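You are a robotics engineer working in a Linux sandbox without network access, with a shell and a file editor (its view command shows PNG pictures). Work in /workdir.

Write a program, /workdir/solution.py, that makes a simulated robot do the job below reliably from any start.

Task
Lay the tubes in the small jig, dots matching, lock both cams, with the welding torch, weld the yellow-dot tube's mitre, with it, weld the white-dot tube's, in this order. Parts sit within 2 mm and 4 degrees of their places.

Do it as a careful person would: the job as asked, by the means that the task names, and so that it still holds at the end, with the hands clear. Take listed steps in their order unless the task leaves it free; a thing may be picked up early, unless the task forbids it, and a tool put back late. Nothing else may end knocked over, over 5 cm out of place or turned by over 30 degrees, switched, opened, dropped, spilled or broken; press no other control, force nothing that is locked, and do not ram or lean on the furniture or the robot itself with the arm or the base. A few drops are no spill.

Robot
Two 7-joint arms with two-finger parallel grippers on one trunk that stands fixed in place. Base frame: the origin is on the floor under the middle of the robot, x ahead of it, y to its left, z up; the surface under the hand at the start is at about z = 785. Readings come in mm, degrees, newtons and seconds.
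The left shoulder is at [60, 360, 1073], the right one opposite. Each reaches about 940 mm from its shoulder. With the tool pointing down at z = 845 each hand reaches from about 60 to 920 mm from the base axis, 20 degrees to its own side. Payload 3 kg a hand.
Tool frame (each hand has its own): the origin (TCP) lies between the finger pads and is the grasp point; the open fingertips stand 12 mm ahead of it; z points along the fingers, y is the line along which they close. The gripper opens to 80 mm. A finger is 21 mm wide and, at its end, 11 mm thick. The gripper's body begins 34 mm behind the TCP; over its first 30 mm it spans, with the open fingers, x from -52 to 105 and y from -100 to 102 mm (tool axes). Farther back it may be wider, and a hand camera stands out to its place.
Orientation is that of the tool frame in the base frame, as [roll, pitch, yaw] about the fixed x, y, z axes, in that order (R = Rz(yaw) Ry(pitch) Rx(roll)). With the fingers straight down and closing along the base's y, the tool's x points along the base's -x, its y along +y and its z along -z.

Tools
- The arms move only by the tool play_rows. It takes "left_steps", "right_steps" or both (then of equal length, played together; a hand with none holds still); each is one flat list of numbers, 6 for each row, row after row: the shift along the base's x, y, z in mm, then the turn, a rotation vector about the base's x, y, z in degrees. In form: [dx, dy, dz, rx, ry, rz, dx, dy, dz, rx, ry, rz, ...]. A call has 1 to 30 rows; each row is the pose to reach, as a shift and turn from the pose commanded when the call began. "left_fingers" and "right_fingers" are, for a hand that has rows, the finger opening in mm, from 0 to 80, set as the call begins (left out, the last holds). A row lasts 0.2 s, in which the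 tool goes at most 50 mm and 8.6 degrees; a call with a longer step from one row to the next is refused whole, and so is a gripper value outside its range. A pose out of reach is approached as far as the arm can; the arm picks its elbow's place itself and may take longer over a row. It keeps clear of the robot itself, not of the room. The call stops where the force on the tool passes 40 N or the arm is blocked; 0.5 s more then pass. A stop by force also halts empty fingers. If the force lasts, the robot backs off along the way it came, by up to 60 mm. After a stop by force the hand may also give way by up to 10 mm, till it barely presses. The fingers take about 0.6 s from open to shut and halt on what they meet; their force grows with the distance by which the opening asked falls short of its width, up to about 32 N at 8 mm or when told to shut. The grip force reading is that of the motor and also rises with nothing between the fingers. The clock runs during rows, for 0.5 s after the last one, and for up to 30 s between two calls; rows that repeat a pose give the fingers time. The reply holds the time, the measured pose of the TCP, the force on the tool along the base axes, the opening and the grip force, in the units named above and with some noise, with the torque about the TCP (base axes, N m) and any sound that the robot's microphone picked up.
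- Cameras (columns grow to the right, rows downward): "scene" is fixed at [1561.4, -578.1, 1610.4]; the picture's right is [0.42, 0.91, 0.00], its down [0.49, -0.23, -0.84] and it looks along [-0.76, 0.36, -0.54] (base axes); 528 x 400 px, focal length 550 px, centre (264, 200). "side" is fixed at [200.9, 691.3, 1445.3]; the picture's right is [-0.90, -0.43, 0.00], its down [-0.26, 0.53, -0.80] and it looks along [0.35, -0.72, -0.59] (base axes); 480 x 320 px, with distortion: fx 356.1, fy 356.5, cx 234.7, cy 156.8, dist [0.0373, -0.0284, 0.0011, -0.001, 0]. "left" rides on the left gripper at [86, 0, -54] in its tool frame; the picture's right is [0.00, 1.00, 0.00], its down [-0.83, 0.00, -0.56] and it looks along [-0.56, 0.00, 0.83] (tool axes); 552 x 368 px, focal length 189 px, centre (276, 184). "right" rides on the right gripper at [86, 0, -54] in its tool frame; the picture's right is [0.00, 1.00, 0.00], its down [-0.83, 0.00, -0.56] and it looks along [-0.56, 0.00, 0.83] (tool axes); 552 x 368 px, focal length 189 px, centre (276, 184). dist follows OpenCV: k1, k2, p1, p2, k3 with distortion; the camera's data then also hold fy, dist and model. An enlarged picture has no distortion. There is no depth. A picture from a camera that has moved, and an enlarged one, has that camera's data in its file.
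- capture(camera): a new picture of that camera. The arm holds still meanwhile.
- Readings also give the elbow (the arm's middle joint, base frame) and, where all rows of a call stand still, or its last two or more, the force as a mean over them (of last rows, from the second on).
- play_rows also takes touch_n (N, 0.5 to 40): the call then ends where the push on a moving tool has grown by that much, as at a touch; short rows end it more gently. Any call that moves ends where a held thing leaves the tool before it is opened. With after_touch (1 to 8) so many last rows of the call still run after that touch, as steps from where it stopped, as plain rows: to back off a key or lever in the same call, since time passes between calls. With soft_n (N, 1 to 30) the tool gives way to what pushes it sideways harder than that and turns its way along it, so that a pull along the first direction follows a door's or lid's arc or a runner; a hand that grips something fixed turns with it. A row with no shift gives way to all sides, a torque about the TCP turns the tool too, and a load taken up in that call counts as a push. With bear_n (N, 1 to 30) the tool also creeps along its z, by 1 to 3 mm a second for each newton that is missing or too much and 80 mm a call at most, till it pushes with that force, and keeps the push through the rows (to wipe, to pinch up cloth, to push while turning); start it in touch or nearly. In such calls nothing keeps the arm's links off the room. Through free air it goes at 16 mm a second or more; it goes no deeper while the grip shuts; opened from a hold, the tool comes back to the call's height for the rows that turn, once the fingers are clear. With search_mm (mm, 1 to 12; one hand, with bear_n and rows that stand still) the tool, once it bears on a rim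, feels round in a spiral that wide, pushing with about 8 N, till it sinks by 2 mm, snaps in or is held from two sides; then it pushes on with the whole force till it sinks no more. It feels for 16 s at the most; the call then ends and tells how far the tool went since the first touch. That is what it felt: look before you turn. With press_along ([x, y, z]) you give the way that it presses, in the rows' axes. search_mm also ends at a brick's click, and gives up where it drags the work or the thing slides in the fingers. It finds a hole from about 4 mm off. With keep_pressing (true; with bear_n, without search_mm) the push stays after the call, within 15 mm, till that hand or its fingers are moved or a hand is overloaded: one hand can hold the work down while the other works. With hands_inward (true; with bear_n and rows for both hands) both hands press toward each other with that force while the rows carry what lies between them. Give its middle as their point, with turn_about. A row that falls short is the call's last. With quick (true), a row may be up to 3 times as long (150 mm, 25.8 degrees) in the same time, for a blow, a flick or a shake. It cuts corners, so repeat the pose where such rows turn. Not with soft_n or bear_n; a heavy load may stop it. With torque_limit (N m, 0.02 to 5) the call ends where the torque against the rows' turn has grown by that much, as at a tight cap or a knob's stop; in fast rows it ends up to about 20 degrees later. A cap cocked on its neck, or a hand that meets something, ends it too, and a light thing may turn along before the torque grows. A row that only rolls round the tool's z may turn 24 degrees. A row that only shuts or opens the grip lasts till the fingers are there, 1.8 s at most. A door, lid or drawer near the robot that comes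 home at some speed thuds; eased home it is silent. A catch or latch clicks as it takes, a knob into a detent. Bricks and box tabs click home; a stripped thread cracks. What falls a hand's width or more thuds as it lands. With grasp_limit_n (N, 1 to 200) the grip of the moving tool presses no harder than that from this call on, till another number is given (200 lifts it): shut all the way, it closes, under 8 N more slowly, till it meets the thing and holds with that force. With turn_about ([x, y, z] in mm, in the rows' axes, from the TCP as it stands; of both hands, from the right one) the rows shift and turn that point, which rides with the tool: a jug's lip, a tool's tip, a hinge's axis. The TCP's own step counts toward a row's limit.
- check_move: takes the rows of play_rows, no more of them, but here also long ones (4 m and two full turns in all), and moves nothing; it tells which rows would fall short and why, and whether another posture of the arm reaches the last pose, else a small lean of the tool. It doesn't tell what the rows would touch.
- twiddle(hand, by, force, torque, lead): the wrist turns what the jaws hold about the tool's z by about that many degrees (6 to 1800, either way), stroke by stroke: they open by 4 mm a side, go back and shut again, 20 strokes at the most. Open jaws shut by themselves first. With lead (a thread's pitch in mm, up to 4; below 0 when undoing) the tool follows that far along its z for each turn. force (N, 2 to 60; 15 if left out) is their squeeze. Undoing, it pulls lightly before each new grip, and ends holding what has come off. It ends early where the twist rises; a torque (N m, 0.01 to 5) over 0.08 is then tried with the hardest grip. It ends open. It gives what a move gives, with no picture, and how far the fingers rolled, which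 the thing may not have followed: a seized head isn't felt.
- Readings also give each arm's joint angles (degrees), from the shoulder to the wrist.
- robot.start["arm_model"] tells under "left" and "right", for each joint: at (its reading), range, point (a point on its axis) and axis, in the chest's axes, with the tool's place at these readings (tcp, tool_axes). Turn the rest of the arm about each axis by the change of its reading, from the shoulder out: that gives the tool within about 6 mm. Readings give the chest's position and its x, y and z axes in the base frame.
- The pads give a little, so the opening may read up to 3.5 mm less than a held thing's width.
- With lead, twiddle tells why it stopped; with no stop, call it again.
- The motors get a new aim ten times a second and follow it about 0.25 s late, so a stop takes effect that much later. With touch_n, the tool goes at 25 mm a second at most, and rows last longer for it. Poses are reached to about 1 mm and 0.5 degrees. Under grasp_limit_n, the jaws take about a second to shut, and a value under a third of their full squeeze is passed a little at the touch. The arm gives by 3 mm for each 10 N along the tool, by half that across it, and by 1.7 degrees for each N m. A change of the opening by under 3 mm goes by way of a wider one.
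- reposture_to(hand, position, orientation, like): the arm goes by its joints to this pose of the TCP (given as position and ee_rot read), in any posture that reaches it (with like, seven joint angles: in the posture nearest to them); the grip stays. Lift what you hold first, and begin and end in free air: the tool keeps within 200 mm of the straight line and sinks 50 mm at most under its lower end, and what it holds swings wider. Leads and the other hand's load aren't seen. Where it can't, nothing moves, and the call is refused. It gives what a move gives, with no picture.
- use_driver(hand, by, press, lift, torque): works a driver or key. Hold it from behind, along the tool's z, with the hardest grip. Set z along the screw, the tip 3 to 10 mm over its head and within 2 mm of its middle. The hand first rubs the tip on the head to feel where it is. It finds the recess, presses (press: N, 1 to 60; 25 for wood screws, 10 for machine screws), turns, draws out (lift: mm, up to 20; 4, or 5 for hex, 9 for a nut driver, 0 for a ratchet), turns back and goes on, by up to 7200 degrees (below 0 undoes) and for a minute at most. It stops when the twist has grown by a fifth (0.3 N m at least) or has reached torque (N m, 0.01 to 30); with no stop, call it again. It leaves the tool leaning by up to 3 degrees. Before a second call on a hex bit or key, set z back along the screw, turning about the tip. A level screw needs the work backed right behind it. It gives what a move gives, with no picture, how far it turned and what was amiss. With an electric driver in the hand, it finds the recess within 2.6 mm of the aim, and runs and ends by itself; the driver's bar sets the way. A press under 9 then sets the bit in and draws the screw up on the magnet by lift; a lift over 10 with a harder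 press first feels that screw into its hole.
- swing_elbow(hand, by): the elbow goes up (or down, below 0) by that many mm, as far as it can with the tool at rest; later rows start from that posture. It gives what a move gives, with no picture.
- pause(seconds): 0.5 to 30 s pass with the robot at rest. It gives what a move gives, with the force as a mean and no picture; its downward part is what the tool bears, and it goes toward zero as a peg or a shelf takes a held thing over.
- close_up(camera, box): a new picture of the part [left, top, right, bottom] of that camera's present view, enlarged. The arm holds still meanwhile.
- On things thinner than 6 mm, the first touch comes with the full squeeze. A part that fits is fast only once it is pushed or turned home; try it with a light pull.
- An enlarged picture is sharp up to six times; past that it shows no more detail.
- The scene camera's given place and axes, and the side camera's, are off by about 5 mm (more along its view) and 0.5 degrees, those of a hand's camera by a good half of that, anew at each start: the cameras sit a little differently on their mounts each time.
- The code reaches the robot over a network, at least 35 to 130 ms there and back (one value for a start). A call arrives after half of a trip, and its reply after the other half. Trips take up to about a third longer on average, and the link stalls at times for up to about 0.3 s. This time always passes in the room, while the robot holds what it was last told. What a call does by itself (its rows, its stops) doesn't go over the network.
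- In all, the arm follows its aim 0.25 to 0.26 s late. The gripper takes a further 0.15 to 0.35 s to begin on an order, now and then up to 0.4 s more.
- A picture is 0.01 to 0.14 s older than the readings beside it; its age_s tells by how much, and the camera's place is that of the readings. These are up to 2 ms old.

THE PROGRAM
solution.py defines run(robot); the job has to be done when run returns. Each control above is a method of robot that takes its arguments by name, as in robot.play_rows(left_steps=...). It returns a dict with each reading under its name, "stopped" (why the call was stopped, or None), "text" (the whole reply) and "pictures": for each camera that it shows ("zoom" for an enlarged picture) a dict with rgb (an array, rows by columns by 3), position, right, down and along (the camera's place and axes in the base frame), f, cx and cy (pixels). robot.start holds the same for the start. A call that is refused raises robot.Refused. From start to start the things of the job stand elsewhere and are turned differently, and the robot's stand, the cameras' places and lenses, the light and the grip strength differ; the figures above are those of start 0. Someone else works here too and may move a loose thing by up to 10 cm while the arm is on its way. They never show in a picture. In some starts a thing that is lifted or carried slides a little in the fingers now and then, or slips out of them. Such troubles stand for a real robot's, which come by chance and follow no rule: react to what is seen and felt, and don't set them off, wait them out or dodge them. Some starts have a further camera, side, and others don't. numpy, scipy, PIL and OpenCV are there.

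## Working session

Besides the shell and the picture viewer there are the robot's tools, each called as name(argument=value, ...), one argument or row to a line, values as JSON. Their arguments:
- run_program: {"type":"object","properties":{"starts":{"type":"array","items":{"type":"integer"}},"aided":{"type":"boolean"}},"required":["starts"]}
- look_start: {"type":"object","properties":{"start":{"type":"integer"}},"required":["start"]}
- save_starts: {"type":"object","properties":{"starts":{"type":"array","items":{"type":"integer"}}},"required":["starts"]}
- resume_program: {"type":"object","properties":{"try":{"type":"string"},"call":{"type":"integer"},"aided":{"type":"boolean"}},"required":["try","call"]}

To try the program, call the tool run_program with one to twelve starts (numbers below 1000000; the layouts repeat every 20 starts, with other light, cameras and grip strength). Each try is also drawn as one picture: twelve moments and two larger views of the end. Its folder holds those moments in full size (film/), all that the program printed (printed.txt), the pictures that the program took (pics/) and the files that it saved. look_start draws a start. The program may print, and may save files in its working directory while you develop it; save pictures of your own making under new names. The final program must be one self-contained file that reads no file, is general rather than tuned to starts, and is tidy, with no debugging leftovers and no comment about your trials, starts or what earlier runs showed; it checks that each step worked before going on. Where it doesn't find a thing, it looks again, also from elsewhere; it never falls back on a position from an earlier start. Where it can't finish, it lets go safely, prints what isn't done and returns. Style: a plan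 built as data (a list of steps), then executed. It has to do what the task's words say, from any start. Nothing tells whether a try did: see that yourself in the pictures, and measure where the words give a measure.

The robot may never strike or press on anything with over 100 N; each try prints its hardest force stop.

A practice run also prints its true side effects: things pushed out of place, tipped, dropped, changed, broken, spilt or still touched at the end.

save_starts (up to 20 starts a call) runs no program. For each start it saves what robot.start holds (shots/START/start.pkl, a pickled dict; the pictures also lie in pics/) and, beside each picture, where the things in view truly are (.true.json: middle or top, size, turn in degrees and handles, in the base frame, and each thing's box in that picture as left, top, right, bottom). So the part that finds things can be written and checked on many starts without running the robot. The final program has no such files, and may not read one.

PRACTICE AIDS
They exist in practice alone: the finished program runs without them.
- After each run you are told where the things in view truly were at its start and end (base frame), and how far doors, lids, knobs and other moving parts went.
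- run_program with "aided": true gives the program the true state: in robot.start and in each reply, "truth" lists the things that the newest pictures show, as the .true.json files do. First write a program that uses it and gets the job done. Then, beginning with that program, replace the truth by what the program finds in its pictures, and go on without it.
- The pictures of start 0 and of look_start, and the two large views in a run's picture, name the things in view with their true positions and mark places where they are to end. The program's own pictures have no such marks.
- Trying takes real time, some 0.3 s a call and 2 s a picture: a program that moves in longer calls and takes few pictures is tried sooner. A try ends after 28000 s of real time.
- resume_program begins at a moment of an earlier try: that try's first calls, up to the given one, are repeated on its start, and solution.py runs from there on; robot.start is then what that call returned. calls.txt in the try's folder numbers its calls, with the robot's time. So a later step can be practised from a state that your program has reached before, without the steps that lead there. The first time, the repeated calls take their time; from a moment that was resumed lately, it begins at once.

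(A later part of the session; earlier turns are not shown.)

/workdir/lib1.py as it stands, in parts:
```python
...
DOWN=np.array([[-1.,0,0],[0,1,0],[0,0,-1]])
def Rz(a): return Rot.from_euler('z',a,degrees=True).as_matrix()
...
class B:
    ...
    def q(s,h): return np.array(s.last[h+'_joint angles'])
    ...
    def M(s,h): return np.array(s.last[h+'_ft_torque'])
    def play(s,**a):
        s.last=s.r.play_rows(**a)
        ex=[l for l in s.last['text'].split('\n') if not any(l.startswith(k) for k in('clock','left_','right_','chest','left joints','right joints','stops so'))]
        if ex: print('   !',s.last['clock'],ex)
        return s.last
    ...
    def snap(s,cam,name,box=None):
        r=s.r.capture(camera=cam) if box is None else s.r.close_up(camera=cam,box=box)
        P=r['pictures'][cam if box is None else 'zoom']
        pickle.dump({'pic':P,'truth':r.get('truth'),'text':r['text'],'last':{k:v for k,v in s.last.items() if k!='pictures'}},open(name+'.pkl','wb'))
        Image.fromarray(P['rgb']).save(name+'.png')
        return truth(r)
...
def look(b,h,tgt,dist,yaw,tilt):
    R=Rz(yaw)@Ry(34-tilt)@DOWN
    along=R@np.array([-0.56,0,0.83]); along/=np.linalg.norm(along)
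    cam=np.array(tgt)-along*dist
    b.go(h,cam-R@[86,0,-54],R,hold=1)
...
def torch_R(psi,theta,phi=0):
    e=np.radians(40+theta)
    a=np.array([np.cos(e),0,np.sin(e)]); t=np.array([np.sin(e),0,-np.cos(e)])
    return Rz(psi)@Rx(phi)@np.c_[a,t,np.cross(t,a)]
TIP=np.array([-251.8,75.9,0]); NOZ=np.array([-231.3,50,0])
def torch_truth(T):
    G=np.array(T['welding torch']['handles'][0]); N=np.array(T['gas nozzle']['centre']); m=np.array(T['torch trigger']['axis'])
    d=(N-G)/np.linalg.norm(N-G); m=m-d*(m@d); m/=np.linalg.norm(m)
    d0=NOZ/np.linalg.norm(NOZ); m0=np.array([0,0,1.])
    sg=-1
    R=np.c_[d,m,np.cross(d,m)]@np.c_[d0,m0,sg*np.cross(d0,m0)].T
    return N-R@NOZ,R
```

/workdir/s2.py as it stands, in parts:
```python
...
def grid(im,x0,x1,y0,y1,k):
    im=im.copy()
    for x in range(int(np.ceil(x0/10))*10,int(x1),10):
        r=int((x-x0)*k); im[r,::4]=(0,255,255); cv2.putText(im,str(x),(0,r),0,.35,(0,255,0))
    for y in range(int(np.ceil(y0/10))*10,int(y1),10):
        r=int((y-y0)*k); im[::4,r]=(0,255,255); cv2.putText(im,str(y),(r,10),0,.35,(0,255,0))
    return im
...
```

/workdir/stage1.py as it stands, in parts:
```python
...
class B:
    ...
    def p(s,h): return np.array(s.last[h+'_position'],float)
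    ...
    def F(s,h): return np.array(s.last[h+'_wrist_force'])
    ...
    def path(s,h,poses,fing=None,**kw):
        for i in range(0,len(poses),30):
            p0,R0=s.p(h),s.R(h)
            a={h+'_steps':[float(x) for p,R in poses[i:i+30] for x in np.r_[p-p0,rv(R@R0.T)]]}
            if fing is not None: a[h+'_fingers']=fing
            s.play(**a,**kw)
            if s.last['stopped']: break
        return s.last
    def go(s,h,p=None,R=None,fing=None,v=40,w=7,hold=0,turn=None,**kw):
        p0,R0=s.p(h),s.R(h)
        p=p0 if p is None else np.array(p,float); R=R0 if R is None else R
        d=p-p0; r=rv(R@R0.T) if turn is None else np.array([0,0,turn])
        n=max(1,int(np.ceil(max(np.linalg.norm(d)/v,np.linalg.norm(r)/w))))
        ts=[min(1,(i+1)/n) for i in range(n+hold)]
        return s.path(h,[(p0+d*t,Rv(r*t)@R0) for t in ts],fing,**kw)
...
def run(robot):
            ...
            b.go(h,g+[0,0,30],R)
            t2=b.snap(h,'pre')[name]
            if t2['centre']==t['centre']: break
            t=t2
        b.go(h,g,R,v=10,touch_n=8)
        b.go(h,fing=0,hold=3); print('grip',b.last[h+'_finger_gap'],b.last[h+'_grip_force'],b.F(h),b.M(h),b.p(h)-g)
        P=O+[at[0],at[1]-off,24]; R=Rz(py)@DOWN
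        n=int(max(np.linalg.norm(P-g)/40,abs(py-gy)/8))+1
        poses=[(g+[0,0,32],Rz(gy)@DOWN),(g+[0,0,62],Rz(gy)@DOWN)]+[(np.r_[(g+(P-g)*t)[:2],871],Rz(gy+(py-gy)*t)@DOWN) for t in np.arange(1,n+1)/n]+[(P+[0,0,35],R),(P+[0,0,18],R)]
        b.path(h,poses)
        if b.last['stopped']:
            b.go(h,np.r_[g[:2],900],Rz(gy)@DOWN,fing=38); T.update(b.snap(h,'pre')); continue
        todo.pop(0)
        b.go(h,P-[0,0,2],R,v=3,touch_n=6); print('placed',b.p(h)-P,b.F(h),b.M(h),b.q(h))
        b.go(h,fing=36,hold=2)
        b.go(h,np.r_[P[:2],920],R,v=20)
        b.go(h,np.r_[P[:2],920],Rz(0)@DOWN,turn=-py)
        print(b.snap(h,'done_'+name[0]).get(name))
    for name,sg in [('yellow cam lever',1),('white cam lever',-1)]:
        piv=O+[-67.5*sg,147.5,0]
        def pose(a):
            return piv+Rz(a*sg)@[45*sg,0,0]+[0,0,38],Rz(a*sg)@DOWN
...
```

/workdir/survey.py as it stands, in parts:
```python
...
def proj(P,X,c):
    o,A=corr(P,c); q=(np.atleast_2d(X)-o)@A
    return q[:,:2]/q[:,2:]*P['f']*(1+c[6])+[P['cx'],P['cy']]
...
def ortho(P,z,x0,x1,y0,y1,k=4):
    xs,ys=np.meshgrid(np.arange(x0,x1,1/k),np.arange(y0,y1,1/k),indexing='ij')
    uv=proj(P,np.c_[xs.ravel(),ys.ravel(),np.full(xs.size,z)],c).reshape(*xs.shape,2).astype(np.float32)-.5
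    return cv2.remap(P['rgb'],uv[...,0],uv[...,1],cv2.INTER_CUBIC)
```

run_program(
  starts=[20,2,5],
  aided=true,
)

```text
start 20: the program ran to its end; ended at 111 s after 63 calls; force stops 0; side effects: none; picture: runs/011_start20/film.png
truly, at the start (base frame, mm): mitred bar middle [576.0, 131.0, 797.0], turned 91.0 degrees; yellow-dot tube middle [558.0, 191.0, 797.0], turned -5.0 degrees; white-dot tube middle [537.0, 298.0, 797.0], turned 149.0 degrees; welding torch middle [583.0, -399.0, 801.0], turned -1.0 degrees; yellow cam lever middle [560.0, 10.0, 811.0], turned to 90.0 degrees (shut 0.0, open 90.0); torch trigger middle [593.0, -380.0, 801.0], turned to -0.0 degrees (shut 0.0, open 8.0); white cam lever middle [670.0, 10.0, 811.0], turned to 90.0 degrees (shut 0.0, open 90.0); angle bracket middle [787.0, -100.0, 804.0], turned -90.0 degrees; fillet base plate middle [770.0, -100.0, 787.0], turned -90.0 degrees; butt joint plate middle [764.0, 340.0, 787.0], turned -90.0 degrees; channel offcut middle [810.0, 29.0, 810.0], turned -90.0 degrees; gas nozzle middle [466.0, -520.0, 800.0], turned -1.0 degrees; butt joint plate middle [816.0, 340.0, 787.0], turned -90.0 degrees
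truly, at the end (base frame, mm): mitred bar middle [615.0, -138.0, 807.0], turned -90.0 degrees; yellow-dot tube middle [548.0, -80.0, 807.0], turned -90.0 degrees; white-dot tube middle [681.0, -77.0, 816.0], turned -90.0 degrees; welding torch middle [583.0, -399.0, 801.0], turned -1.0 degrees; torch trigger middle [593.0, -380.0, 801.0], turned to -0.0 degrees (shut 0.0, open 8.0); gas nozzle middle [466.0, -520.0, 800.0], turned -1.0 degrees; yellow cam lever middle [548.0, 22.0, 811.0], turned to -0.0 degrees (shut 0.0, open 90.0); butt joint plate middle [764.0, 340.0, 787.0], turned -90.0 degrees; white cam lever middle [682.0, 22.0, 811.0], turned to 1.3 degrees (shut 0.0, open 90.0); butt joint plate middle [816.0, 340.0, 787.0], turned -90.0 degrees; channel offcut middle [810.0, 106.0, 810.0], turned -92.0 degrees
truly, parts that move: yellow cam lever turns from 0 (shut) to 90 (open) degrees: 90 at the start, -0 to 90 on the way, -0 at the end; torch trigger turns from 0 (shut) to 8 (open) degrees: -0 at the start, -0 to -0 on the way, -0 at the end; white cam lever turns from 0 (shut) to 90 (open) degrees: 90 at the start, 1.3 to 90 on the way, 1.3 at the end; near clamp arm turns from 0 (shut) to 85 (open) degrees: 1.3 at the start, 1.3 to 1.3 on the way, 1.3 at the end; near clamp handle turns from 0 (shut) to 60 (open) degrees: -0 at the start, -0 to -0 on the way, -0 at the end
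grip 24.6 21.6 [0.  1.2 1.3] [ 0.   -0.08 -0.03] [-1.6  0.1  0.3]
   ! 17.0 ["stopped in row 7 (left hand): the force on the tool changed by as much as was asked; the commanded pose now lies on the row's line, as far along as the tool got"]
placed [0.4 0.5 0. ] [ 0.2 -0.3 -0.8] [-0.02  0.04  0.06] [  17.8   60.1   35.3   72.8  -36.1   58.1 -122.1]
{'name': 'mitred bar', 'centre': [615.0, -136.0, 807.0], 'size': [25.0, 160.0, 25.0], 'yaw': -90.0, 'tilt': 0, 'foot_top_z': [795.0, 820.0]}
grip 24.6 22.3 [0.2 0.8 0.5] [0.03 0.01 0.  ] [0.07 0.5  1.4 ]
placed [-0.1  0.   1.4] [ 1.  -0.7  3.6] [0.04 0.05 0.06] [ 22.9  39.3  19.9 103.5 -19.5  40.4 -36.8]
{'name': 'yellow-dot tube', 'centre': [547.0, -78.0, 807.0], 'size': [140.0, 25.0, 25.0], 'yaw': -90.0, 'tilt': 0, 'foot_top_z': [795.0, 820.0]}
grip 24.3 22.0 [-0.1 -0.3 -0.1] [-0.04  0.01 -0.01] [-0.46  0.22  1.2 ]
   ! 59.0 ["stopped in row 4 (left hand): the force on the tool changed by as much as was asked; the commanded pose now lies on the row's line, as far along as the tool got"]
placed [-0.3  0.9 13.7] [ 0.  -0.2 -0.9] [-0.01  0.02  0.01] [ 43.7  55.5 -13.4  69.5  12.8  56.7 118.9]
{'name': 'white-dot tube', 'centre': [681.0, -76.0, 815.0], 'size': [140.0, 25.0, 25.0], 'yaw': -90.0, 'tilt': 11, 'foot_top_z': [792.0, 838.0]}
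knob 17.5 [0.3 0.1 0. ] [ 0.   -0.01  0.  ] [ 0.6  0.1 -0.3]
30 [ 4.9  0.  -0.8] [0.05 0.08 0.  ] [ 1.23 -0.5  -0.3 ] 61.3
60 [5.1 1.1 0.2] [0.03 0.03 0.04] [ 0.6   0.43 -0.1 ] 30.4
90 [7.4 1.  0.1] [-0.02  0.   -0.15] [0.  0.6 0. ] -0.0
knob 17.5 [-0.8  0.2  0.2] [0.04 0.01 0.04] [ 0.4  0.9 -1.5]
30 [ 1.6 -3.  -5.5] [ 0.01 -0.02 -0.04] [-0.33 -0.9  -1.5 ] 61.1
60 [-1.3 -4.  -6. ] [ 0.   -0.1  -0.01] [-1.   -0.77 -1.4 ] 31.7
90 [-4.1 -3.9 -7.4] [-0.04 -0.1  -0.06] [-0.8 -0.1 -1.1] 1.3

start 2: the program ran to its end; ended at 121 s after 74 calls; force stops 0; side effects: none; picture: runs/011_start2/film.png
truly, at the start (base frame, mm): mitred bar middle [501.0, 124.0, 797.0], turned 60.0 degrees; yellow-dot tube middle [414.0, 231.0, 797.0], turned -156.0 degrees; white-dot tube middle [556.0, 271.0, 797.0], turned -43.0 degrees; welding torch middle [498.0, -421.0, 801.0], turned -4.0 degrees; butt joint plate middle [664.0, 290.0, 787.0], turned -90.0 degrees; white cam lever middle [570.0, -40.0, 811.0], turned to 90.0 degrees (shut 0.0, open 90.0); angle bracket middle [687.0, -150.0, 804.0], turned -90.0 degrees; fillet base plate middle [670.0, -150.0, 787.0], turned -90.0 degrees; yellow cam lever middle [460.0, -40.0, 811.0], turned to 90.0 degrees (shut 0.0, open 90.0); butt joint plate middle [716.0, 290.0, 787.0], turned -90.0 degrees; channel offcut middle [710.0, -21.0, 810.0], turned -90.0 degrees; near frame rail middle [846.0, -108.0, 869.0], turned -90.0 degrees; channel offcut middle [710.0, 56.0, 810.0], turned -92.0 degrees; torch trigger middle [509.0, -402.0, 802.0], turned to -0.0 degrees (shut 0.0, open 8.0); box section offcut middle [730.0, 492.0, 812.0], turned 0.0 degrees; near clamp handle middle [901.0, -381.0, 950.0],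 turned to -0.0 degrees (shut 0.0, open 60.0)
truly, at the end (base frame, mm): mitred bar middle [515.0, -188.0, 807.0], turned -90.0 degrees; yellow-dot tube middle [449.0, -126.0, 816.0], turned -90.0 degrees; white-dot tube middle [584.0, -131.0, 822.0], turned -90.0 degrees; welding torch middle [498.0, -421.0, 801.0], turned -4.0 degrees; torch trigger middle [509.0, -402.0, 802.0], turned to -0.0 degrees (shut 0.0, open 8.0); butt joint plate middle [664.0, 290.0, 787.0], turned -90.0 degrees; butt joint plate middle [716.0, 290.0, 787.0], turned -90.0 degrees; gas nozzle middle [374.0, -535.0, 800.0], turned -4.0 degrees; torch cable middle [815.0, -464.0, 850.0]; near clamp arm middle [869.0, -381.0, 900.0], turned to 1.3 degrees (shut 0.0, open 85.0); box section offcut middle [730.0, 492.0, 812.0], turned 0.0 degrees; near clamp handle middle [901.0, -381.0, 950.0], turned to -0.0 degrees (shut 0.0, open 60.0); channel offcut middle [710.0, 56.0, 810.0], turned -92.0 degrees; yellow cam lever middle [448.0, -28.0, 811.0], turned to 1.5 degrees (shut 0.0, open 90.0); first ram pusher middle [852.0, -566.0, 877.0], slid to 21.7 (shut 0.0, open 25.0); angle bracket middle [687.0, -150.0, 804.0], turned -90.0 degrees
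truly, parts that move: white cam lever turns from 0 (shut) to 90 (open) degrees: 90 at the start, -0 to 90 on the way, -0 at the end; yellow cam lever turns from 0 (shut) to 90 (open) degrees: 90 at the start, 1.5 to 90 on the way, 1.5 at the end; torch trigger turns from 0 (shut) to 8 (open) degrees: -0 at the start, -0 to -0 on the way, -0 at the end; near clamp handle turns from 0 (shut) to 60 (open) degrees: -0 at the start, -0 to -0 on the way, -0 at the end; near clamp arm turns from 0 (shut) to 85 (open) degrees: 1.3 at the start, 1.3 to 1.3 on the way, 1.3 at the end; first ram pusher slides from 0 (shut) to 25 (open) mm: 21.7 at the start, 21.7 to 21.7 on the way, 21.7 at the end
grip 24.6 37.1 [0.  0.  0.6] [-0.03 -0.01 -0.01] [-0.3 -1.2 -0.3]
placed [-0.3 -0.2 -0.4] [0.1 0.8 3.8] [0.08 0.   0.01] [  23.8   53.5   34.    84.7  -34.6   52.5 -111.7]
{'name': 'mitred bar', 'centre': [515.0, -187.0, 807.0], 'size': [25.0, 160.0, 25.0], 'yaw': -90.0, 'tilt': 0, 'foot_top_z': [795.0, 820.0]}
grip 24.6 37.0 [-0.3  0.5  0.4] [-0.02  0.04  0.04] [-0.51  0.75 -0.6 ]
   ! 35.3 ['stopped in row 7 (left hand): the held thing left the tool; the commanded pose is now the measured one']
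grip 24.7 37.3 [ 0.  -0.1 -0.5] [-0.01  0.   -0.02] [-1.02 -0.94 -1.  ]
   ! 48.3 ["stopped in row 6 (left hand): the force on the tool changed by as much as was asked; the commanded pose now lies on the row's line, as far along as the tool got"]
placed [ 0.1 -1.   9.2] [ 0.  -0.5 -1.5] [0.01 0.   0.02] [ 92.3  42.8 -43.6 109.5  41.3  44.9 115.1]
{'name': 'yellow-dot tube', 'centre': [449.0, -126.0, 815.0], 'size': [140.0, 25.0, 25.0], 'yaw': -90.0, 'tilt': 10, 'foot_top_z': [792.0, 838.0]}
grip 24.5 37.3 [-0.2  0.7  0.4] [0.03 0.04 0.02] [-0.76 -0.05 -0.4 ]
   ! 69.7 ["stopped in row 4 (left hand): the force on the tool changed by as much as was asked; the commanded pose now lies on the row's line, as far along as the tool got"]
placed [-0.3 -0.8 13.8] [0.7 1.1 1.2] [ 0.02  0.03 -0.03] [ 62.   48.2 -24.2  86.7  23.9  49.9 -60.6]
{'name': 'white-dot tube', 'centre': [584.0, -131.0, 822.0], 'size': [140.0, 25.0, 25.0], 'yaw': -90.0, 'tilt': 13, 'foot_top_z': [795.0, 850.0]}
knob 17.3 [-0.5  0.2  2.4] [ 0.14 -0.01  0.06] [-0.5  0.8  1.4]
30 [-0.2  0.9  3.5] [-0.1  -0.09 -0.12] [ 0.53 -1.2   1.4 ] 61.6
60 [ 2.9 -1.1  7.4] [ 0.   -0.15  0.03] [ 0.9  -0.67  1.2 ] 31.4
90 [ 3.3 -2.4 11.5] [0.05 0.1  0.14] [1.2 0.  1.2] 1.5
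knob 17.2 [0.2 4.9 0.4] [-0.13 -0.01  0.09] [0.3 0.4 0.1]
30 [ 2.3 -3.8 -0.1] [0.15 0.04 0.04] [-1.13 -1.9   0.1 ] 62.9
60 [-6.5 -1.2  0.7] [ 0.01 -0.04 -0.2 ] [-2.2  -1.07 -0.1 ] 33.1
90 [-6.5 -1.   0.1] [ 0.03  0.01 -0.23] [ 0.   0.4 -0.2] -0.0

start 5: the program ran to its end; ended at 113 s after 63 calls; force stops 0; side effects: none; picture: runs/011_start5/film.png
truly, at the start (base frame, mm): mitred bar middle [549.0, 204.0, 797.0], turned 66.0 degrees; yellow-dot tube middle [653.0, 379.0, 797.0], turned 34.0 degrees; white-dot tube middle [515.0, 375.0, 797.0], turned -80.0 degrees; welding torch middle [592.0, -313.0, 801.0], turned -2.0 degrees; angle bracket middle [787.0, -50.0, 804.0], turned -90.0 degrees; fillet base plate middle [770.0, -50.0, 787.0], turned -90.0 degrees; torch trigger middle [603.0, -294.0, 802.0], turned to -0.0 degrees (shut 0.0, open 8.0); white cam lever middle [670.0, 60.0, 811.0], turned to 90.0 degrees (shut 0.0, open 90.0); yellow cam lever middle [560.0, 60.0, 811.0], turned to 90.0 degrees (shut 0.0, open 90.0); near frame rail middle [946.0, -8.0, 869.0], turned -90.0 degrees; channel offcut middle [810.0, 79.0, 810.0], turned -90.0 degrees; near clamp arm middle [969.0, -281.0, 900.0], turned to 1.3 degrees (shut 0.0, open 85.0); near clamp handle middle [1001.0, -281.0, 950.0], turned to -0.0 degrees (shut 0.0, open 60.0); torch cable middle [922.0, -379.0, 852.0]; channel offcut middle [810.0, 156.0, 810.0], turned -92.0 degrees; gas nozzle middle [473.0, -431.0, 800.0], turned -2.0 degrees
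truly, at the end (base frame, mm): mitred bar middle [615.0, -87.0, 807.0], turned -90.0 degrees; yellow-dot tube middle [544.0, -30.0, 822.0], turned -92.0 degrees; white-dot tube middle [682.0, -30.0, 807.0], turned -90.0 degrees; welding torch middle [592.0, -313.0, 801.0], turned -2.0 degrees; gas nozzle middle [473.0, -431.0, 800.0], turned -2.0 degrees; torch trigger middle [603.0, -294.0, 802.0], turned to -0.0 degrees (shut 0.0, open 8.0); yellow cam lever middle [548.0, 72.0, 811.0], turned to 1.5 degrees (shut 0.0, open 90.0); white cam lever middle [682.0, 72.0, 811.0], turned to 0.8 degrees (shut 0.0, open 90.0); butt joint plate middle [764.0, 390.0, 787.0], turned -90.0 degrees; channel offcut middle [810.0, 156.0, 810.0], turned -92.0 degrees; butt joint plate middle [816.0, 390.0, 787.0], turned -90.0 degrees; channel offcut middle [810.0, 79.0, 810.0], turned -90.0 degrees; torch cable middle [922.0, -379.0, 852.0]
truly, parts that move: torch trigger turns from 0 (shut) to 8 (open) degrees: -0 at the start, -0 to -0 on the way, -0 at the end; white cam lever turns from 0 (shut) to 90 (open) degrees: 90 at the start, 0.8 to 90 on the way, 0.8 at the end; yellow cam lever turns from 0 (shut) to 90 (open) degrees: 90 at the start, 1.5 to 90 on the way, 1.5 at the end; near clamp arm turns from 0 (shut) to 85 (open) degrees: 1.3 at the start, 1.3 to 1.3 on the way, 1.3 at the end; near clamp handle turns from 0 (shut) to 60 (open) degrees: -0 at the start, -0 to -0 on the way, -0 at the end
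grip 24.5 32.2 [ 0.9 -0.6 -0.8] [-0.03 -0.03  0.03] [-0.4  0.2  1. ]
   ! 16.6 ["stopped in row 7 (left hand): the force on the tool changed by as much as was asked; the commanded pose now lies on the row's line, as far along as the tool got"]
placed [0.3 1.1 0.9] [ 0.9 -0.2 -0.9] [-0.04 -0.06 -0.03] [  14.1   52.6   31.6   84.6  -32.    52.2 -124.7]
{'name': 'mitred bar', 'centre': [615.0, -86.0, 807.0], 'size': [25.0, 160.0, 25.0], 'yaw': -90.0, 'tilt': 0, 'foot_top_z': [795.0, 820.0]}
grip 24.4 32.0 [ 0.9 -0.3  0. ] [0.   0.01 0.02] [-1.27 -0.03  0.3 ]
   ! 40.1 ["stopped in row 4 (left hand): the force on the tool changed by as much as was asked; the commanded pose now lies on the row's line, as far along as the tool got"]
placed [ 0.4  0.3 16.8] [-0.3  0.1  0.4] [-0.07  0.02  0.03] [ 20.   32.6  18.3 112.2 -15.8  37.  -41.7]
{'name': 'yellow-dot tube', 'centre': [544.0, -30.0, 822.0], 'size': [140.0, 25.0, 25.0], 'yaw': -92.0, 'tilt': 14, 'foot_top_z': [796.0, 849.0]}
grip 24.6 32.2 [-0.2  1.4  0.2] [-0.04 -0.03 -0.02] [-0.51 -0.28 -0.9 ]
   ! 60.3 ["stopped in row 7 (left hand): the force on the tool changed by as much as was asked; the commanded pose now lies on the row's line, as far along as the tool got"]
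placed [-0.4  0.2  5.5] [ 0.3 -0.2 -0.5] [-0.03 -0.03 -0.02] [ 26.   50.    7.1  79.9  -7.7  50.9 -54.5]
{'name': 'white-dot tube', 'centre': [682.0, -28.0, 807.0], 'size': [140.0, 25.0, 25.0], 'yaw': -90.0, 'tilt': 0, 'foot_top_z': [795.0, 820.0]}
knob 17.4 [ 0.5  3.  -0.3] [-0.15  0.04 -0.19] [-0.6  0.3 -0.2]
30 [-1.1 -1.3 -0.2] [ 0.03 -0.02 -0.03] [ 0.13 -1.2   0.1 ] 61.7
60 [ 0.1 -4.1 -0.6] [-0.04 -0.04  0.  ] [ 0.6  -0.67  0.  ] 31.2
90 [ 3.6 -5.   0.1] [-0.02 -0.2   0.06] [ 1.2 -0.1 -0.3] 1.5
knob 17.4 [0.6 2.8 0.8] [0.01 0.01 0.05] [0.  0.2 0.5]
30 [-2.6 -0.4  2.7] [-0.04  0.01  0.05] [-0.43 -1.1   0.5 ] 61.5
60 [-5.3 -0.3  3.6] [ 0.02  0.   -0.11] [-0.5  -0.67  0.5 ] 30.9
90 [-9.   1.4  5.9] [-0.01 -0.03 -0.27] [-0.7  0.   0.3] 0.9
```

```bash
cd /workdir; cat > s4.py <<'E'
from s2 import *
L=lambda n:pickle.load(open(R+n+'.pkl','rb'))['pic']
def tri(obs):
    return least_squares(lambda X:np.concatenate([proj(L(n),X,c)[0]-np.array(uv)/1.4 for n,uv in obs]),[600,-50,800.])
s=tri([('j1b',(1203-772,108)),('j3a',(318,1280-1030))]);print(s.x,s.fun)
o=[grid(ortho(L(n),z,520,605,-20,40,8),520,605,-20,40,8) for n,z in [('j3a',811),('j1b',811),('j3a',817)]]
Image.fromarray(np.hstack(o)).save('v/a.png')
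E
python3 s4.py
python3 - <<'E'
s=open('stage1.py').read()
s=s.replace("(0,0.8)","(0,2.5)").replace("59.5","62.5")
s=s.replace("        b.go(h,P-[0,0,2],R,v=3,touch_n=6);","""        if 'tube' in name:
            P=P-[0,4.5,0]
            b.path(h,[(P+[0,4.5,24],R),(P+[0,4.5,20],R),(P+[0,0,20],R),(P+[0,0,20],R)],touch_n=10); print('  slid',b.p(h)-P,b.F(h))
        b.go(h,P-[0,0,2],R,v=3,touch_n=10)
        if 'bar' in name: b.go(h,P-[0,4,-.5],R,v=2,touch_n=5)
        pass;""")
s=s.replace("(P+[0,0,35],R),(P+[0,0,18],R)]","(P+[0,0,38],R),(P+[0,0,29 if 'tube' in name else 18],R)]")
open('stage1.py','w').write(s);open('solution.py','w').write(s)
E
```

```text
[543.17740263  11.16581806 811.29723124] [ 0.59780141 -1.03469359  1.12008526  0.81557634]
```

run_program(
  starts=[20,5],
  aided=true,
)

```text
start 20: the program ran to its end; ended at 116 s after 66 calls; force stops 0; side effects: none; picture: runs/012_start20/film.png
truly, at the start (base frame, mm): mitred bar middle [576.0, 131.0, 797.0], turned 91.0 degrees; yellow-dot tube middle [558.0, 191.0, 797.0], turned -5.0 degrees; white-dot tube middle [537.0, 298.0, 797.0], turned 149.0 degrees; welding torch middle [583.0, -399.0, 801.0], turned -1.0 degrees; yellow cam lever middle [560.0, 10.0, 811.0], turned to 90.0 degrees (shut 0.0, open 90.0); torch trigger middle [593.0, -380.0, 801.0], turned to -0.0 degrees (shut 0.0, open 8.0); white cam lever middle [670.0, 10.0, 811.0], turned to 90.0 degrees (shut 0.0, open 90.0); angle bracket middle [787.0, -100.0, 804.0], turned -90.0 degrees; fillet base plate middle [770.0, -100.0, 787.0], turned -90.0 degrees; butt joint plate middle [764.0, 340.0, 787.0], turned -90.0 degrees; channel offcut middle [810.0, 29.0, 810.0], turned -90.0 degrees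; gas nozzle middle [466.0, -520.0, 800.0], turned -1.0 degrees; butt joint plate middle [816.0, 340.0, 787.0], turned -90.0 degrees
truly, at the end (base frame, mm): mitred bar middle [615.0, -138.0, 807.0], turned -90.0 degrees; yellow-dot tube middle [547.0, -80.0, 807.0], turned -90.0 degrees; white-dot tube middle [682.0, -80.0, 807.0], turned -90.0 degrees; welding torch middle [583.0, -399.0, 801.0], turned -1.0 degrees; torch trigger middle [593.0, -380.0, 801.0], turned to -0.0 degrees (shut 0.0, open 8.0); gas nozzle middle [466.0, -520.0, 800.0], turned -1.0 degrees; yellow cam lever middle [548.0, 22.0, 811.0], turned to 0.1 degrees (shut 0.0, open 90.0); butt joint plate middle [764.0, 340.0, 787.0], turned -90.0 degrees; white cam lever middle [683.0, 22.0, 811.0], turned to 0.0 degrees (shut 0.0, open 90.0); butt joint plate middle [816.0, 340.0, 787.0], turned -90.0 degrees; channel offcut middle [810.0, 106.0, 810.0], turned -92.0 degrees
truly, parts that move: yellow cam lever turns from 0 (shut) to 90 (open) degrees: 90 at the start, 0.1 to 90 on the way, 0.1 at the end; torch trigger turns from 0 (shut) to 8 (open) degrees: -0 at the start, -0 to -0 on the way, -0 at the end; white cam lever turns from 0 (shut) to 90 (open) degrees: 90 at the start, -0 to 90 on the way, 0 at the end; near clamp arm turns from 0 (shut) to 85 (open) degrees: 1.3 at the start, 1.3 to 1.3 on the way, 1.3 at the end; near clamp handle turns from 0 (shut) to 60 (open) degrees: -0 at the start, -0 to -0 on the way, -0 at the end
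grip 24.6 21.6 [0.  1.  1.3] [-0.01 -0.11 -0.02] [-1.6  0.6 -0.1]
   ! 18.0 ["stopped in row 3 (left hand): the force on the tool changed by as much as was asked; the commanded pose now lies on the row's line, as far along as the tool got"]
placed [ 0.5 -2.4 -0.4] [ 4.  -0.5 -0.1] [-0.02  0.03  0.1 ] [  18.    60.4   35.3   72.3  -36.    58.4 -121.6]
{'name': 'mitred bar', 'centre': [614.0, -137.0, 807.0], 'size': [25.0, 160.0, 25.0], 'yaw': -90.0, 'tilt': 0, 'foot_top_z': [795.0, 820.0]}
grip 24.5 22.2 [ 0.1 -0.5  0.1] [-0.04 -0.04  0.01] [-0.13 -2.4   0.8 ]
  slid [ 0.2 -0.2 20.6] [-0.4 -0.3 -1.6]
placed [ 0.1 -1.3  0.8] [-1.1  0.1  3.9] [ 0.02  0.08 -0.05] [ 22.9  39.8  20.1 102.8 -18.9  40.8 -37.2]
{'name': 'yellow-dot tube', 'centre': [547.0, -80.0, 807.0], 'size': [140.0, 25.0, 25.0], 'yaw': -90.0, 'tilt': 0, 'foot_top_z': [795.0, 820.0]}
grip 24.7 21.9 [0.3 0.2 0.2] [0.03 0.   0.05] [ 0.84 -0.68 -0.2 ]
  slid [ 0.5  0.2 21.1] [ 0.  -0.7 -2.1]
   ! 64.4 ["stopped in row 7 (left hand): the force on the tool changed by as much as was asked; the commanded pose now lies on the row's line, as far along as the tool got"]
placed [ 0.3 -0.1  8.1] [-0.2  1.4 -0.7] [ 0.03 -0.02  0.01] [ 42.9  56.1 -12.2  69.1  12.4  55.9 119.1]
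{'name': 'white-dot tube', 'centre': [682.0, -79.0, 807.0], 'size': [140.0, 25.0, 25.0], 'yaw': -90.0, 'tilt': 0, 'foot_top_z': [795.0, 820.0]}
knob 17.5 [-0.5 -0.1  0.5] [ 0.06 -0.04  0.08] [-0.4  1.  -0.3]
30 [ 3.3 -2.3  0.5] [0.11 0.07 0.11] [ 0.63 -1.6  -0.2 ] 62.0
60 [ 3.4 -3.7  0.5] [0.07 0.08 0.09] [-0.1   0.13 -0.2 ] 29.7
90 [ 4.8 -3.  -2.8] [0.03 0.03 0.11] [ 0.   0.2 -0.3] 0.1
knob 17.4 [-1.2  1.6  0.4] [0.07 0.   0.04] [0.7 0.  0.7]
30 [-3.6  0.9  2.8] [-0.01 -0.02  0.03] [-0.43 -2.7   0.3 ] 62.9
60 [-3.4 -2.1  3.6] [-0.06  0.11 -0.04] [-0.9  -1.27  0.3 ] 31.5
90 [-4.4 -2.4  3.9] [ 0.07 -0.04  0.08] [ 0.  -0.2  0.2] -0.0

start 5: the program ran to its end; ended at 121 s after 66 calls; force stops 0; side effects: none; picture: runs/012_start5/film.png
truly, at the start (base frame, mm): mitred bar middle [549.0, 204.0, 797.0], turned 66.0 degrees; yellow-dot tube middle [653.0, 379.0, 797.0], turned 34.0 degrees; white-dot tube middle [515.0, 375.0, 797.0], turned -80.0 degrees; welding torch middle [592.0, -313.0, 801.0], turned -2.0 degrees; angle bracket middle [787.0, -50.0, 804.0], turned -90.0 degrees; fillet base plate middle [770.0, -50.0, 787.0], turned -90.0 degrees; torch trigger middle [603.0, -294.0, 802.0], turned to -0.0 degrees (shut 0.0, open 8.0); white cam lever middle [670.0, 60.0, 811.0], turned to 90.0 degrees (shut 0.0, open 90.0); yellow cam lever middle [560.0, 60.0, 811.0], turned to 90.0 degrees (shut 0.0, open 90.0); near frame rail middle [946.0, -8.0, 869.0], turned -90.0 degrees; channel offcut middle [810.0, 79.0, 810.0], turned -90.0 degrees; near clamp arm middle [969.0, -281.0, 900.0], turned to 1.3 degrees (shut 0.0, open 85.0); near clamp handle middle [1001.0, -281.0, 950.0], turned to -0.0 degrees (shut 0.0, open 60.0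); torch cable middle [922.0, -379.0, 852.0]; channel offcut middle [810.0, 156.0, 810.0], turned -92.0 degrees; gas nozzle middle [473.0, -431.0, 800.0], turned -2.0 degrees
truly, at the end (base frame, mm): mitred bar middle [615.0, -88.0, 807.0], turned -90.0 degrees; yellow-dot tube middle [548.0, -30.0, 807.0], turned -90.0 degrees; white-dot tube middle [682.0, -30.0, 807.0], turned -90.0 degrees; welding torch middle [592.0, -313.0, 801.0], turned -2.0 degrees; gas nozzle middle [473.0, -431.0, 800.0], turned -2.0 degrees; torch trigger middle [603.0, -294.0, 802.0], turned to -0.0 degrees (shut 0.0, open 8.0); yellow cam lever middle [548.0, 72.0, 811.0], turned to 0.7 degrees (shut 0.0, open 90.0); white cam lever middle [683.0, 72.0, 811.0], turned to -0.0 degrees (shut 0.0, open 90.0); butt joint plate middle [764.0, 390.0, 787.0], turned -90.0 degrees; channel offcut middle [810.0, 156.0, 810.0], turned -92.0 degrees; butt joint plate middle [816.0, 390.0, 787.0], turned -90.0 degrees; channel offcut middle [810.0, 79.0, 810.0], turned -90.0 degrees; torch cable middle [922.0, -379.0, 852.0]
truly, parts that move: torch trigger turns from 0 (shut) to 8 (open) degrees: -0 at the start, -0 to -0 on the way, -0 at the end; white cam lever turns from 0 (shut) to 90 (open) degrees: 90 at the start, -0 to 90 on the way, -0 at the end; yellow cam lever turns from 0 (shut) to 90 (open) degrees: 90 at the start, 0.7 to 90 on the way, 0.7 at the end; near clamp arm turns from 0 (shut) to 85 (open) degrees: 1.3 at the start, 1.3 to 1.3 on the way, 1.3 at the end; near clamp handle turns from 0 (shut) to 60 (open) degrees: -0 at the start, -0 to -0 on the way, -0 at the end
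grip 24.7 31.9 [-0.8  0.3  0.6] [ 0.07  0.14 -0.03] [-0.3  0.4 -0.2]
placed [ 1.  -2.5 -0.4] [-0.4  2.8  3.3] [ 0.01  0.03 -0.08] [  14.3   52.9   31.4   84.3  -31.9   51.8 -124.5]
{'name': 'mitred bar', 'centre': [615.0, -87.0, 807.0], 'size': [25.0, 160.0, 25.0], 'yaw': -90.0, 'tilt': 0, 'foot_top_z': [795.0, 820.0]}
grip 24.4 32.0 [-0.3 -0.3  0.4] [-0.04  0.01  0.04] [ 0.63 -0.43 -0.3 ]
  slid [-0.1 -0.1 20.4] [ 0.   0.6 -2. ]
placed [ 0.2  0.1 -0.6] [-0.9  0.9  3.7] [ 0.08 -0.01  0.07] [ 20.8  34.9  17.5 110.9 -16.6  36.9 -41.2]
{'name': 'yellow-dot tube', 'centre': [548.0, -29.0, 807.0], 'size': [140.0, 25.0, 25.0], 'yaw': -90.0, 'tilt': 0, 'foot_top_z': [795.0, 820.0]}
grip 24.7 32.0 [0.1 0.1 0.1] [-0.05  0.01 -0.01] [ 0.39 -0.38 -0.3 ]
  slid [-0.4 -0.2 21. ] [-0.5  0.6 -0.4]
placed [-0.1  0.1 -0.5] [-0.7 -0.1  1.6] [0.11 0.02 0.  ] [ 26.2  50.7   7.   79.8  -7.3  50.  -54.8]
{'name': 'white-dot tube', 'centre': [682.0, -30.0, 807.0], 'size': [140.0, 25.0, 25.0], 'yaw': -90.0, 'tilt': 0, 'foot_top_z': [795.0, 820.0]}
knob 17.2 [-0.6  3.2 -0.2] [-0.11  0.03 -0.13] [ 0.1  0.2 -0.4]
30 [0.  1.9 0.1] [-0.15 -0.1  -0.17] [ 0.53 -0.6  -0.5 ] 60.8
60 [3.4 2.8 0. ] [-0.18 -0.25  0.03] [ 0.8  -0.07 -0.4 ] 31.0
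90 [ 6.7 -0.8 -4.7] [0.03 0.08 0.27] [ 0.7  0.1 -0.4] 0.7
knob 17.4 [-0.4  2.4  0.1] [ 0.06 -0.03  0.05] [-0.8  0.3 -0.2]
30 [-4.7  2.1  1.8] [-0.11 -0.01 -0.03] [-1.13 -0.6  -0.5 ] 61.5
60 [-9.   2.9  0.4] [-0.01 -0.15 -0.18] [-1.    0.43 -0.4 ] 30.7
90 [-10.6   5.7   1.1] [-0.04 -0.25 -0.17] [ 0.   0.3 -0.5] -0.0
```

View /workdir/v/a.png

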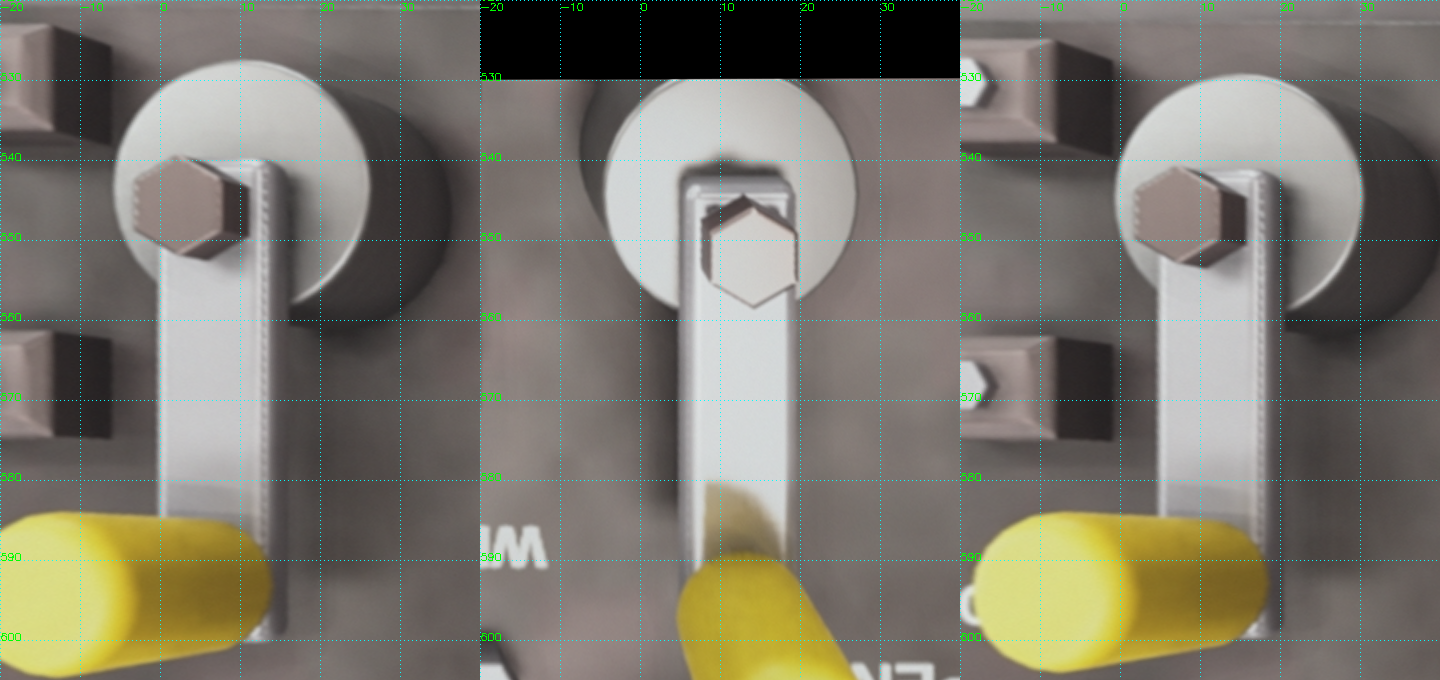

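```bash
cd /workdir; cat >> lib1.py <<'E'
def hand_frames(T,sL=0):
    a,t,m=T.T
    def fr(z):
        return np.c_[-a,np.cross(z,-a),z]
    return fr(-m),fr(m)
def heard(r): return [l for l in r['text'].split('\n') if 'heard' in l]
E
cat lib1.py > solution.py; cat >> solution.py <<'E'
def tt(b,tag):
    T=b.snap('right','tmp')
    G,R=torch_truth(T)
    Rh=b.R('right'); loc=Rh.T@R
    print(tag,'tip',G+R@TIP,'tip in hand',Rh.T@(G+R@TIP-b.p('right')),'t in hand',loc[:,1],'trig',T['torch trigger']['now'],'F',b.F('right'),'M tool',Rh.T@b.M('right'),'FL',b.F('left'),b.last['left_finger_gap'],b.last['left_grip_force'])
    return G,R
def run(robot):
    b=B(robot); h='right'
    T=b.snap('right','tmp')
    c=(np.array(T['white cam lever']['pivot'])+T['yellow cam lever']['pivot'])/2
    O=np.array([round(c[0]/5)*5,c[1]-147.5,795])
    G,RT=torch_truth(T); print(G,RT)
    a=RT[:,0]; yaw=np.degrees(np.arctan2(a[1],a[0])); R0=Rz(yaw)@DOWN
    g=G+8*a; g[2]=802
    b.go(h,g+[0,0,100],R0,fing=60); b.go(h,g,R0,v=15,hold=1)
    b.go(h,fing=0,hold=4); tt(b,'gripped')
    b.go(h,g+[0,0,150],v=25); G,RT=tt(b,'lifted')
    def aim(tip,Rw,G,RT,**kw):
        D=Rw@RT.T
        return b.go(h,tip+D@(b.p(h)-G-RT@TIP),D@b.R(h),**kw)
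    Rw=torch_R(10,12)
    b.go(h,g+[0,0,300],Rw@RT.T@R0,v=20,w=5); G,RT=tt(b,'turned'); print(b.q(h))
    for name,sx in [('yellow',-1),('white',1)]:
        A=O+[79*sx,-11.5,25+3]; E=O+[56*sx,11.5,25+3]
        aim(A+[0,0,30],Rw,G,RT,v=20,w=4); G,RT=tt(b,'over')
        robot.pause(seconds=10); G,RT=tt(b,'over later')
        aim(A,RT,G,RT,v=8,hold=1); G,RT=tt(b,'at'); print('want',A,b.q(h))
        RR,RL=hand_frames(RT)
        pl=G+RT@[-27,4.5,0]
        if name=='yellow':
            b.go('left',pl-RL[:,2]*150,RL,fing=62); print('left',b.q('left'))
        b.go('left',pl-RL[:,2]*50,RL,fing=62); b.go('left',pl,RL,v=10,hold=1); print('left',b.q('left'),b.p('left')-pl)
        G,RT=tt(b,'ready'); b.snap('left','pinch_'+name)
        P=robot.capture(camera='scene')['pictures']['scene']; d=A-P['position']; u,v=P['cx']+P['f']*d@P['right']/(d@P['along']),P['cy']+P['f']*d@P['down']/(d@P['along'])
        box=[int(u-45),int(v-30),int(u+45),int(v+30)]
        b.snap('scene','s0_'+name,box)
        rows=[float(x) for i in range(30) for x in np.r_[(E-A)*(i+1)/30,0,0,0]]
        b.play(left_steps=rows,right_steps=rows,left_fingers=39)
        r0=dict(b.last)
        b.play(left_steps=[0]*6,left_fingers=62)
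        print('during',r0['left_finger_gap'],r0['left_grip_force'],r0['left_wrist_force'],r0['right_wrist_force'],r0['right_ft_torque'],r0['right_position'],b.p(h))
        G,RT=tt(b,'after'); print('want',E)
        b.snap('scene','s1_'+name,box)
        b.go('left',b.p('left')-RL[:,2]*100,v=20)
        b.go(h,b.p(h)+[0,0,30],v=10); G,RT=tt(b,'up')
        b.snap('scene','s2_'+name,box)
    b.go('left',[500,300,1050],DOWN,fing=80)
    b.go(h,g+[0,0,300],v=20); b.go(h,g+[0,0,150],R0,v=20,w=5); b.go(h,g+[0,0,30],R0,v=20); tt(b,'back'); b.go(h,g,R0,v=5,touch_n=8)
    b.go(h,fing=60,hold=2); b.go(h,g+[0,0,150]); tt(b,'left it')
    look(b,h,O+[0,0,25],170,0,15); b.snap(h,'bead',[126,84,426,284]); b.snap(h,'bead2',[231,84,321,144]); b.snap(h,'bead3',[231,220,321,280])
E
```

```text
(no output)
```

resume_program(
  try="012_start5",
  call=66,
  aided=true,
)

```text
start 5: the program ran to its end; ended at 220 s after 63 calls; force stops 0; side effects: none; picture: runs/013_start5/film.png
truly, at the start (base frame, mm): mitred bar middle [549.0, 204.0, 797.0], turned 66.0 degrees; yellow-dot tube middle [653.0, 379.0, 797.0], turned 34.0 degrees; white-dot tube middle [515.0, 375.0, 797.0], turned -80.0 degrees; welding torch middle [592.0, -313.0, 801.0], turned -2.0 degrees; angle bracket middle [787.0, -50.0, 804.0], turned -90.0 degrees; fillet base plate middle [770.0, -50.0, 787.0], turned -90.0 degrees; torch trigger middle [603.0, -294.0, 802.0], turned to -0.0 degrees (shut 0.0, open 8.0); white cam lever middle [670.0, 60.0, 811.0], turned to 90.0 degrees (shut 0.0, open 90.0); yellow cam lever middle [560.0, 60.0, 811.0], turned to 90.0 degrees (shut 0.0, open 90.0); near frame rail middle [946.0, -8.0, 869.0], turned -90.0 degrees; channel offcut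 middle [810.0, 79.0, 810.0], turned -90.0 degrees; near clamp arm middle [969.0, -281.0, 900.0], turned to 1.3 degrees (shut 0.0, open 85.0); near clamp handle middle [1001.0, -281.0, 950.0], turned to -0.0 degrees (shut 0.0, open 60.0); torch cable middle [922.0, -379.0, 852.0]; channel offcut middle [810.0, 156.0, 810.0], turned -92.0 degrees; gas nozzle middle [473.0, -431.0, 800.0], turned -2.0 degrees
truly, at the end (base frame, mm): mitred bar middle [615.0, -88.0, 807.0], turned -90.0 degrees; yellow-dot tube middle [548.0, -30.0, 807.0], turned -90.0 degrees; white-dot tube middle [683.0, -30.0, 807.0], turned -90.0 degrees; welding torch middle [593.0, -313.0, 802.0], turned -1.0 degrees; fillet base plate middle [770.0, -50.0, 787.0], turned -90.0 degrees; angle bracket middle [787.0, -50.0, 804.0], turned -90.0 degrees; white cam lever middle [683.0, 72.0, 811.0], turned to -0.0 degrees (shut 0.0, open 90.0); yellow cam lever middle [548.0, 72.0, 811.0], turned to 0.0 degrees (shut 0.0, open 90.0); torch trigger middle [603.0, -293.0, 802.0], turned to -0.0 degrees (shut 0.0, open 8.0); channel offcut middle [810.0, 79.0, 810.0], turned -90.0 degrees; channel offcut middle [810.0, 156.0, 810.0], turned -92.0 degrees; near frame rail middle [946.0, -8.0, 869.0], turned -90.0 degrees; butt joint plate middle [764.0, 390.0, 787.0], turned -90.0 degrees; near clamp arm middle [969.0, -281.0, 900.0], turned to 1.3 degrees (shut 0.0, open 85.0); gas nozzle middle [477.0, -434.0, 802.0], turned -1.0 degrees; torch cable middle [919.0, -373.0, 852.0]
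truly, parts that move: torch trigger turns from 0 (shut) to 8 (open) degrees: -0 at the start, -0 to 8 on the way, -0 at the end; white cam lever turns from 0 (shut) to 90 (open) degrees: 90 at the start, -0 to 90 on the way, -0 at the end; yellow cam lever turns from 0 (shut) to 90 (open) degrees: 90 at the start, -0 to 90 on the way, 0 at the end; near clamp arm turns from 0 (shut) to 85 (open) degrees: 1.3 at the start, 1.3 to 1.3 on the way, 1.3 at the end; near clamp handle turns from 0 (shut) to 60 (open) degrees: -0 at the start, -0 to -0 on the way, -0 at the end; first ram pusher slides from 0 (shut) to 25 (open) mm: 21.7 at the start, 21.7 to 21.7 on the way, 21.7 at the end
 1.34  0.33 -0.22]
ready tip [535.83 -99.81 822.93] tip in hand [259.11 -78.02  16.28] t in hand [-0.01 -1.    0.06] trig -0.0 F [ 0.8 -1.1 -7.3] M tool [ 0.01 -0.07  0.41] FL [ 0.  -0.7 -0.3] 62.0 0.0
   ! 162.3 ['heard: click']
during 43.3 18.7 [-3.4, -0.1, 2.6] [3.9, -0.1, -9.6] [-0.03, 0.23, -0.15] [657.0, -58.3, 1073.9] [ 656.2  -58.2 1074.4]
after tip [557.71 -75.7  822.91] tip in hand [258.78 -77.28  17.78] t in hand [-0.01 -1.    0.06] trig -0.0 F [ 0.3  0.3 -6.5] M tool [ 0.02 -0.13  0.42] FL [-0.2 -0.2 -0.7] 62.7 0.0
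want [559. -76. 823.]
up tip [558.71 -74.59 852.91] tip in hand [258.87 -77.81  18.69] t in hand [-0.01 -1.    0.06] trig -0.0 F [-0.3 -0.9 -7. ] M tool [ 0.01 -0.15  0.42] FL [0.  0.8 0. ] 62.7 0.0
over tip [693.75 -98.52 852.93] tip in hand [259.09 -78.22  18.38] t in hand [-0.01 -1.    0.06] trig -0.0 F [-0.1  0.2 -6.3] M tool [ 0.08 -0.1   0.36] FL [-0.5  0.5  0.4] 62.7 0.0
over later tip [693.79 -98.7  852.93] tip in hand [259.1  -78.23  18.2 ] t in hand [-0.01 -1.    0.05] trig -0.0 F [-0.1  0.2 -6.3] M tool [ 0.08 -0.1   0.36] FL [-0.5  0.5  0.4] 62.7 0.0
at tip [693.67 -98.7  822.9 ] tip in hand [258.41 -77.65  19.79] t in hand [-0.01 -1.    0.06] trig -0.0 F [ 1.6 -0.6 -7.2] M tool [ 0.03 -0.09  0.33] FL [0.1 0.  0.1] 62.7 0.2
want [694. -99. 823.] [ -3.   54.1  15.9  59.4  72.3  86.2 -73.2]
left [ 49.3  55.1 -41.9  76.5 134.   78.8 -80. ] [ 0.96  0.95 -0.86]
ready tip [693.67 -98.7  822.9 ] tip in hand [258.61 -77.51  19.12] t in hand [-0.01 -1.    0.06] trig -0.0 F [ 0.3  0.2 -7.1] M tool [ 0.02 -0.1   0.33] FL [-0.7 -0.7 -0.5] 62.7 0.1
   ! 193.2 ['heard: click']
during 43.8 18.7 [-3.6, -0.7, 1.5] [4.3, -0.1, -8.3] [-0.02, 0.24, -0.13] [770.0, -57.1, 1074.4] [ 769.5  -57.1 1074.5]
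after tip [670.67 -75.63 822.9 ] tip in hand [258.83 -77.61  19.94] t in hand [-0.01 -1.    0.06] trig -0.0 F [ 0.5  0.  -6.6] M tool [ 0.05 -0.11  0.28] FL [-0.3 -0.1  0.2] 61.6 0.2
want [671. -76. 823.]
up tip [670.67 -74.63 852.9 ] tip in hand [258.49 -78.56  20.46] t in hand [-0.01 -1.    0.06] trig -0.0 F [-0.5 -1.4 -7.1] M tool [ 0.07 -0.12  0.33] FL [0.4 0.1 0.6] 61.6 0.0
back tip [ 475.61 -465.9   813.07] tip in hand [259.52 -77.62  19.12] t in hand [-0.01 -1.    0.06] trig -0.0 F [-0.7 -0.6 -4.8] M tool [-0.   -0.01 -0.06] FL [-0.5  0.2 -0.1] 79.5 0.1
left it tip [ 478.03 -467.    801.18] tip in hand [256.07 -81.92 150.81] t in hand [-0.03 -1.    0.04] trig -0.0 F [-0.9  0.1 -0.4] M tool [-0.01  0.   -0.04] FL [-0.2  0.2  0.9] 79.5 0.1
```

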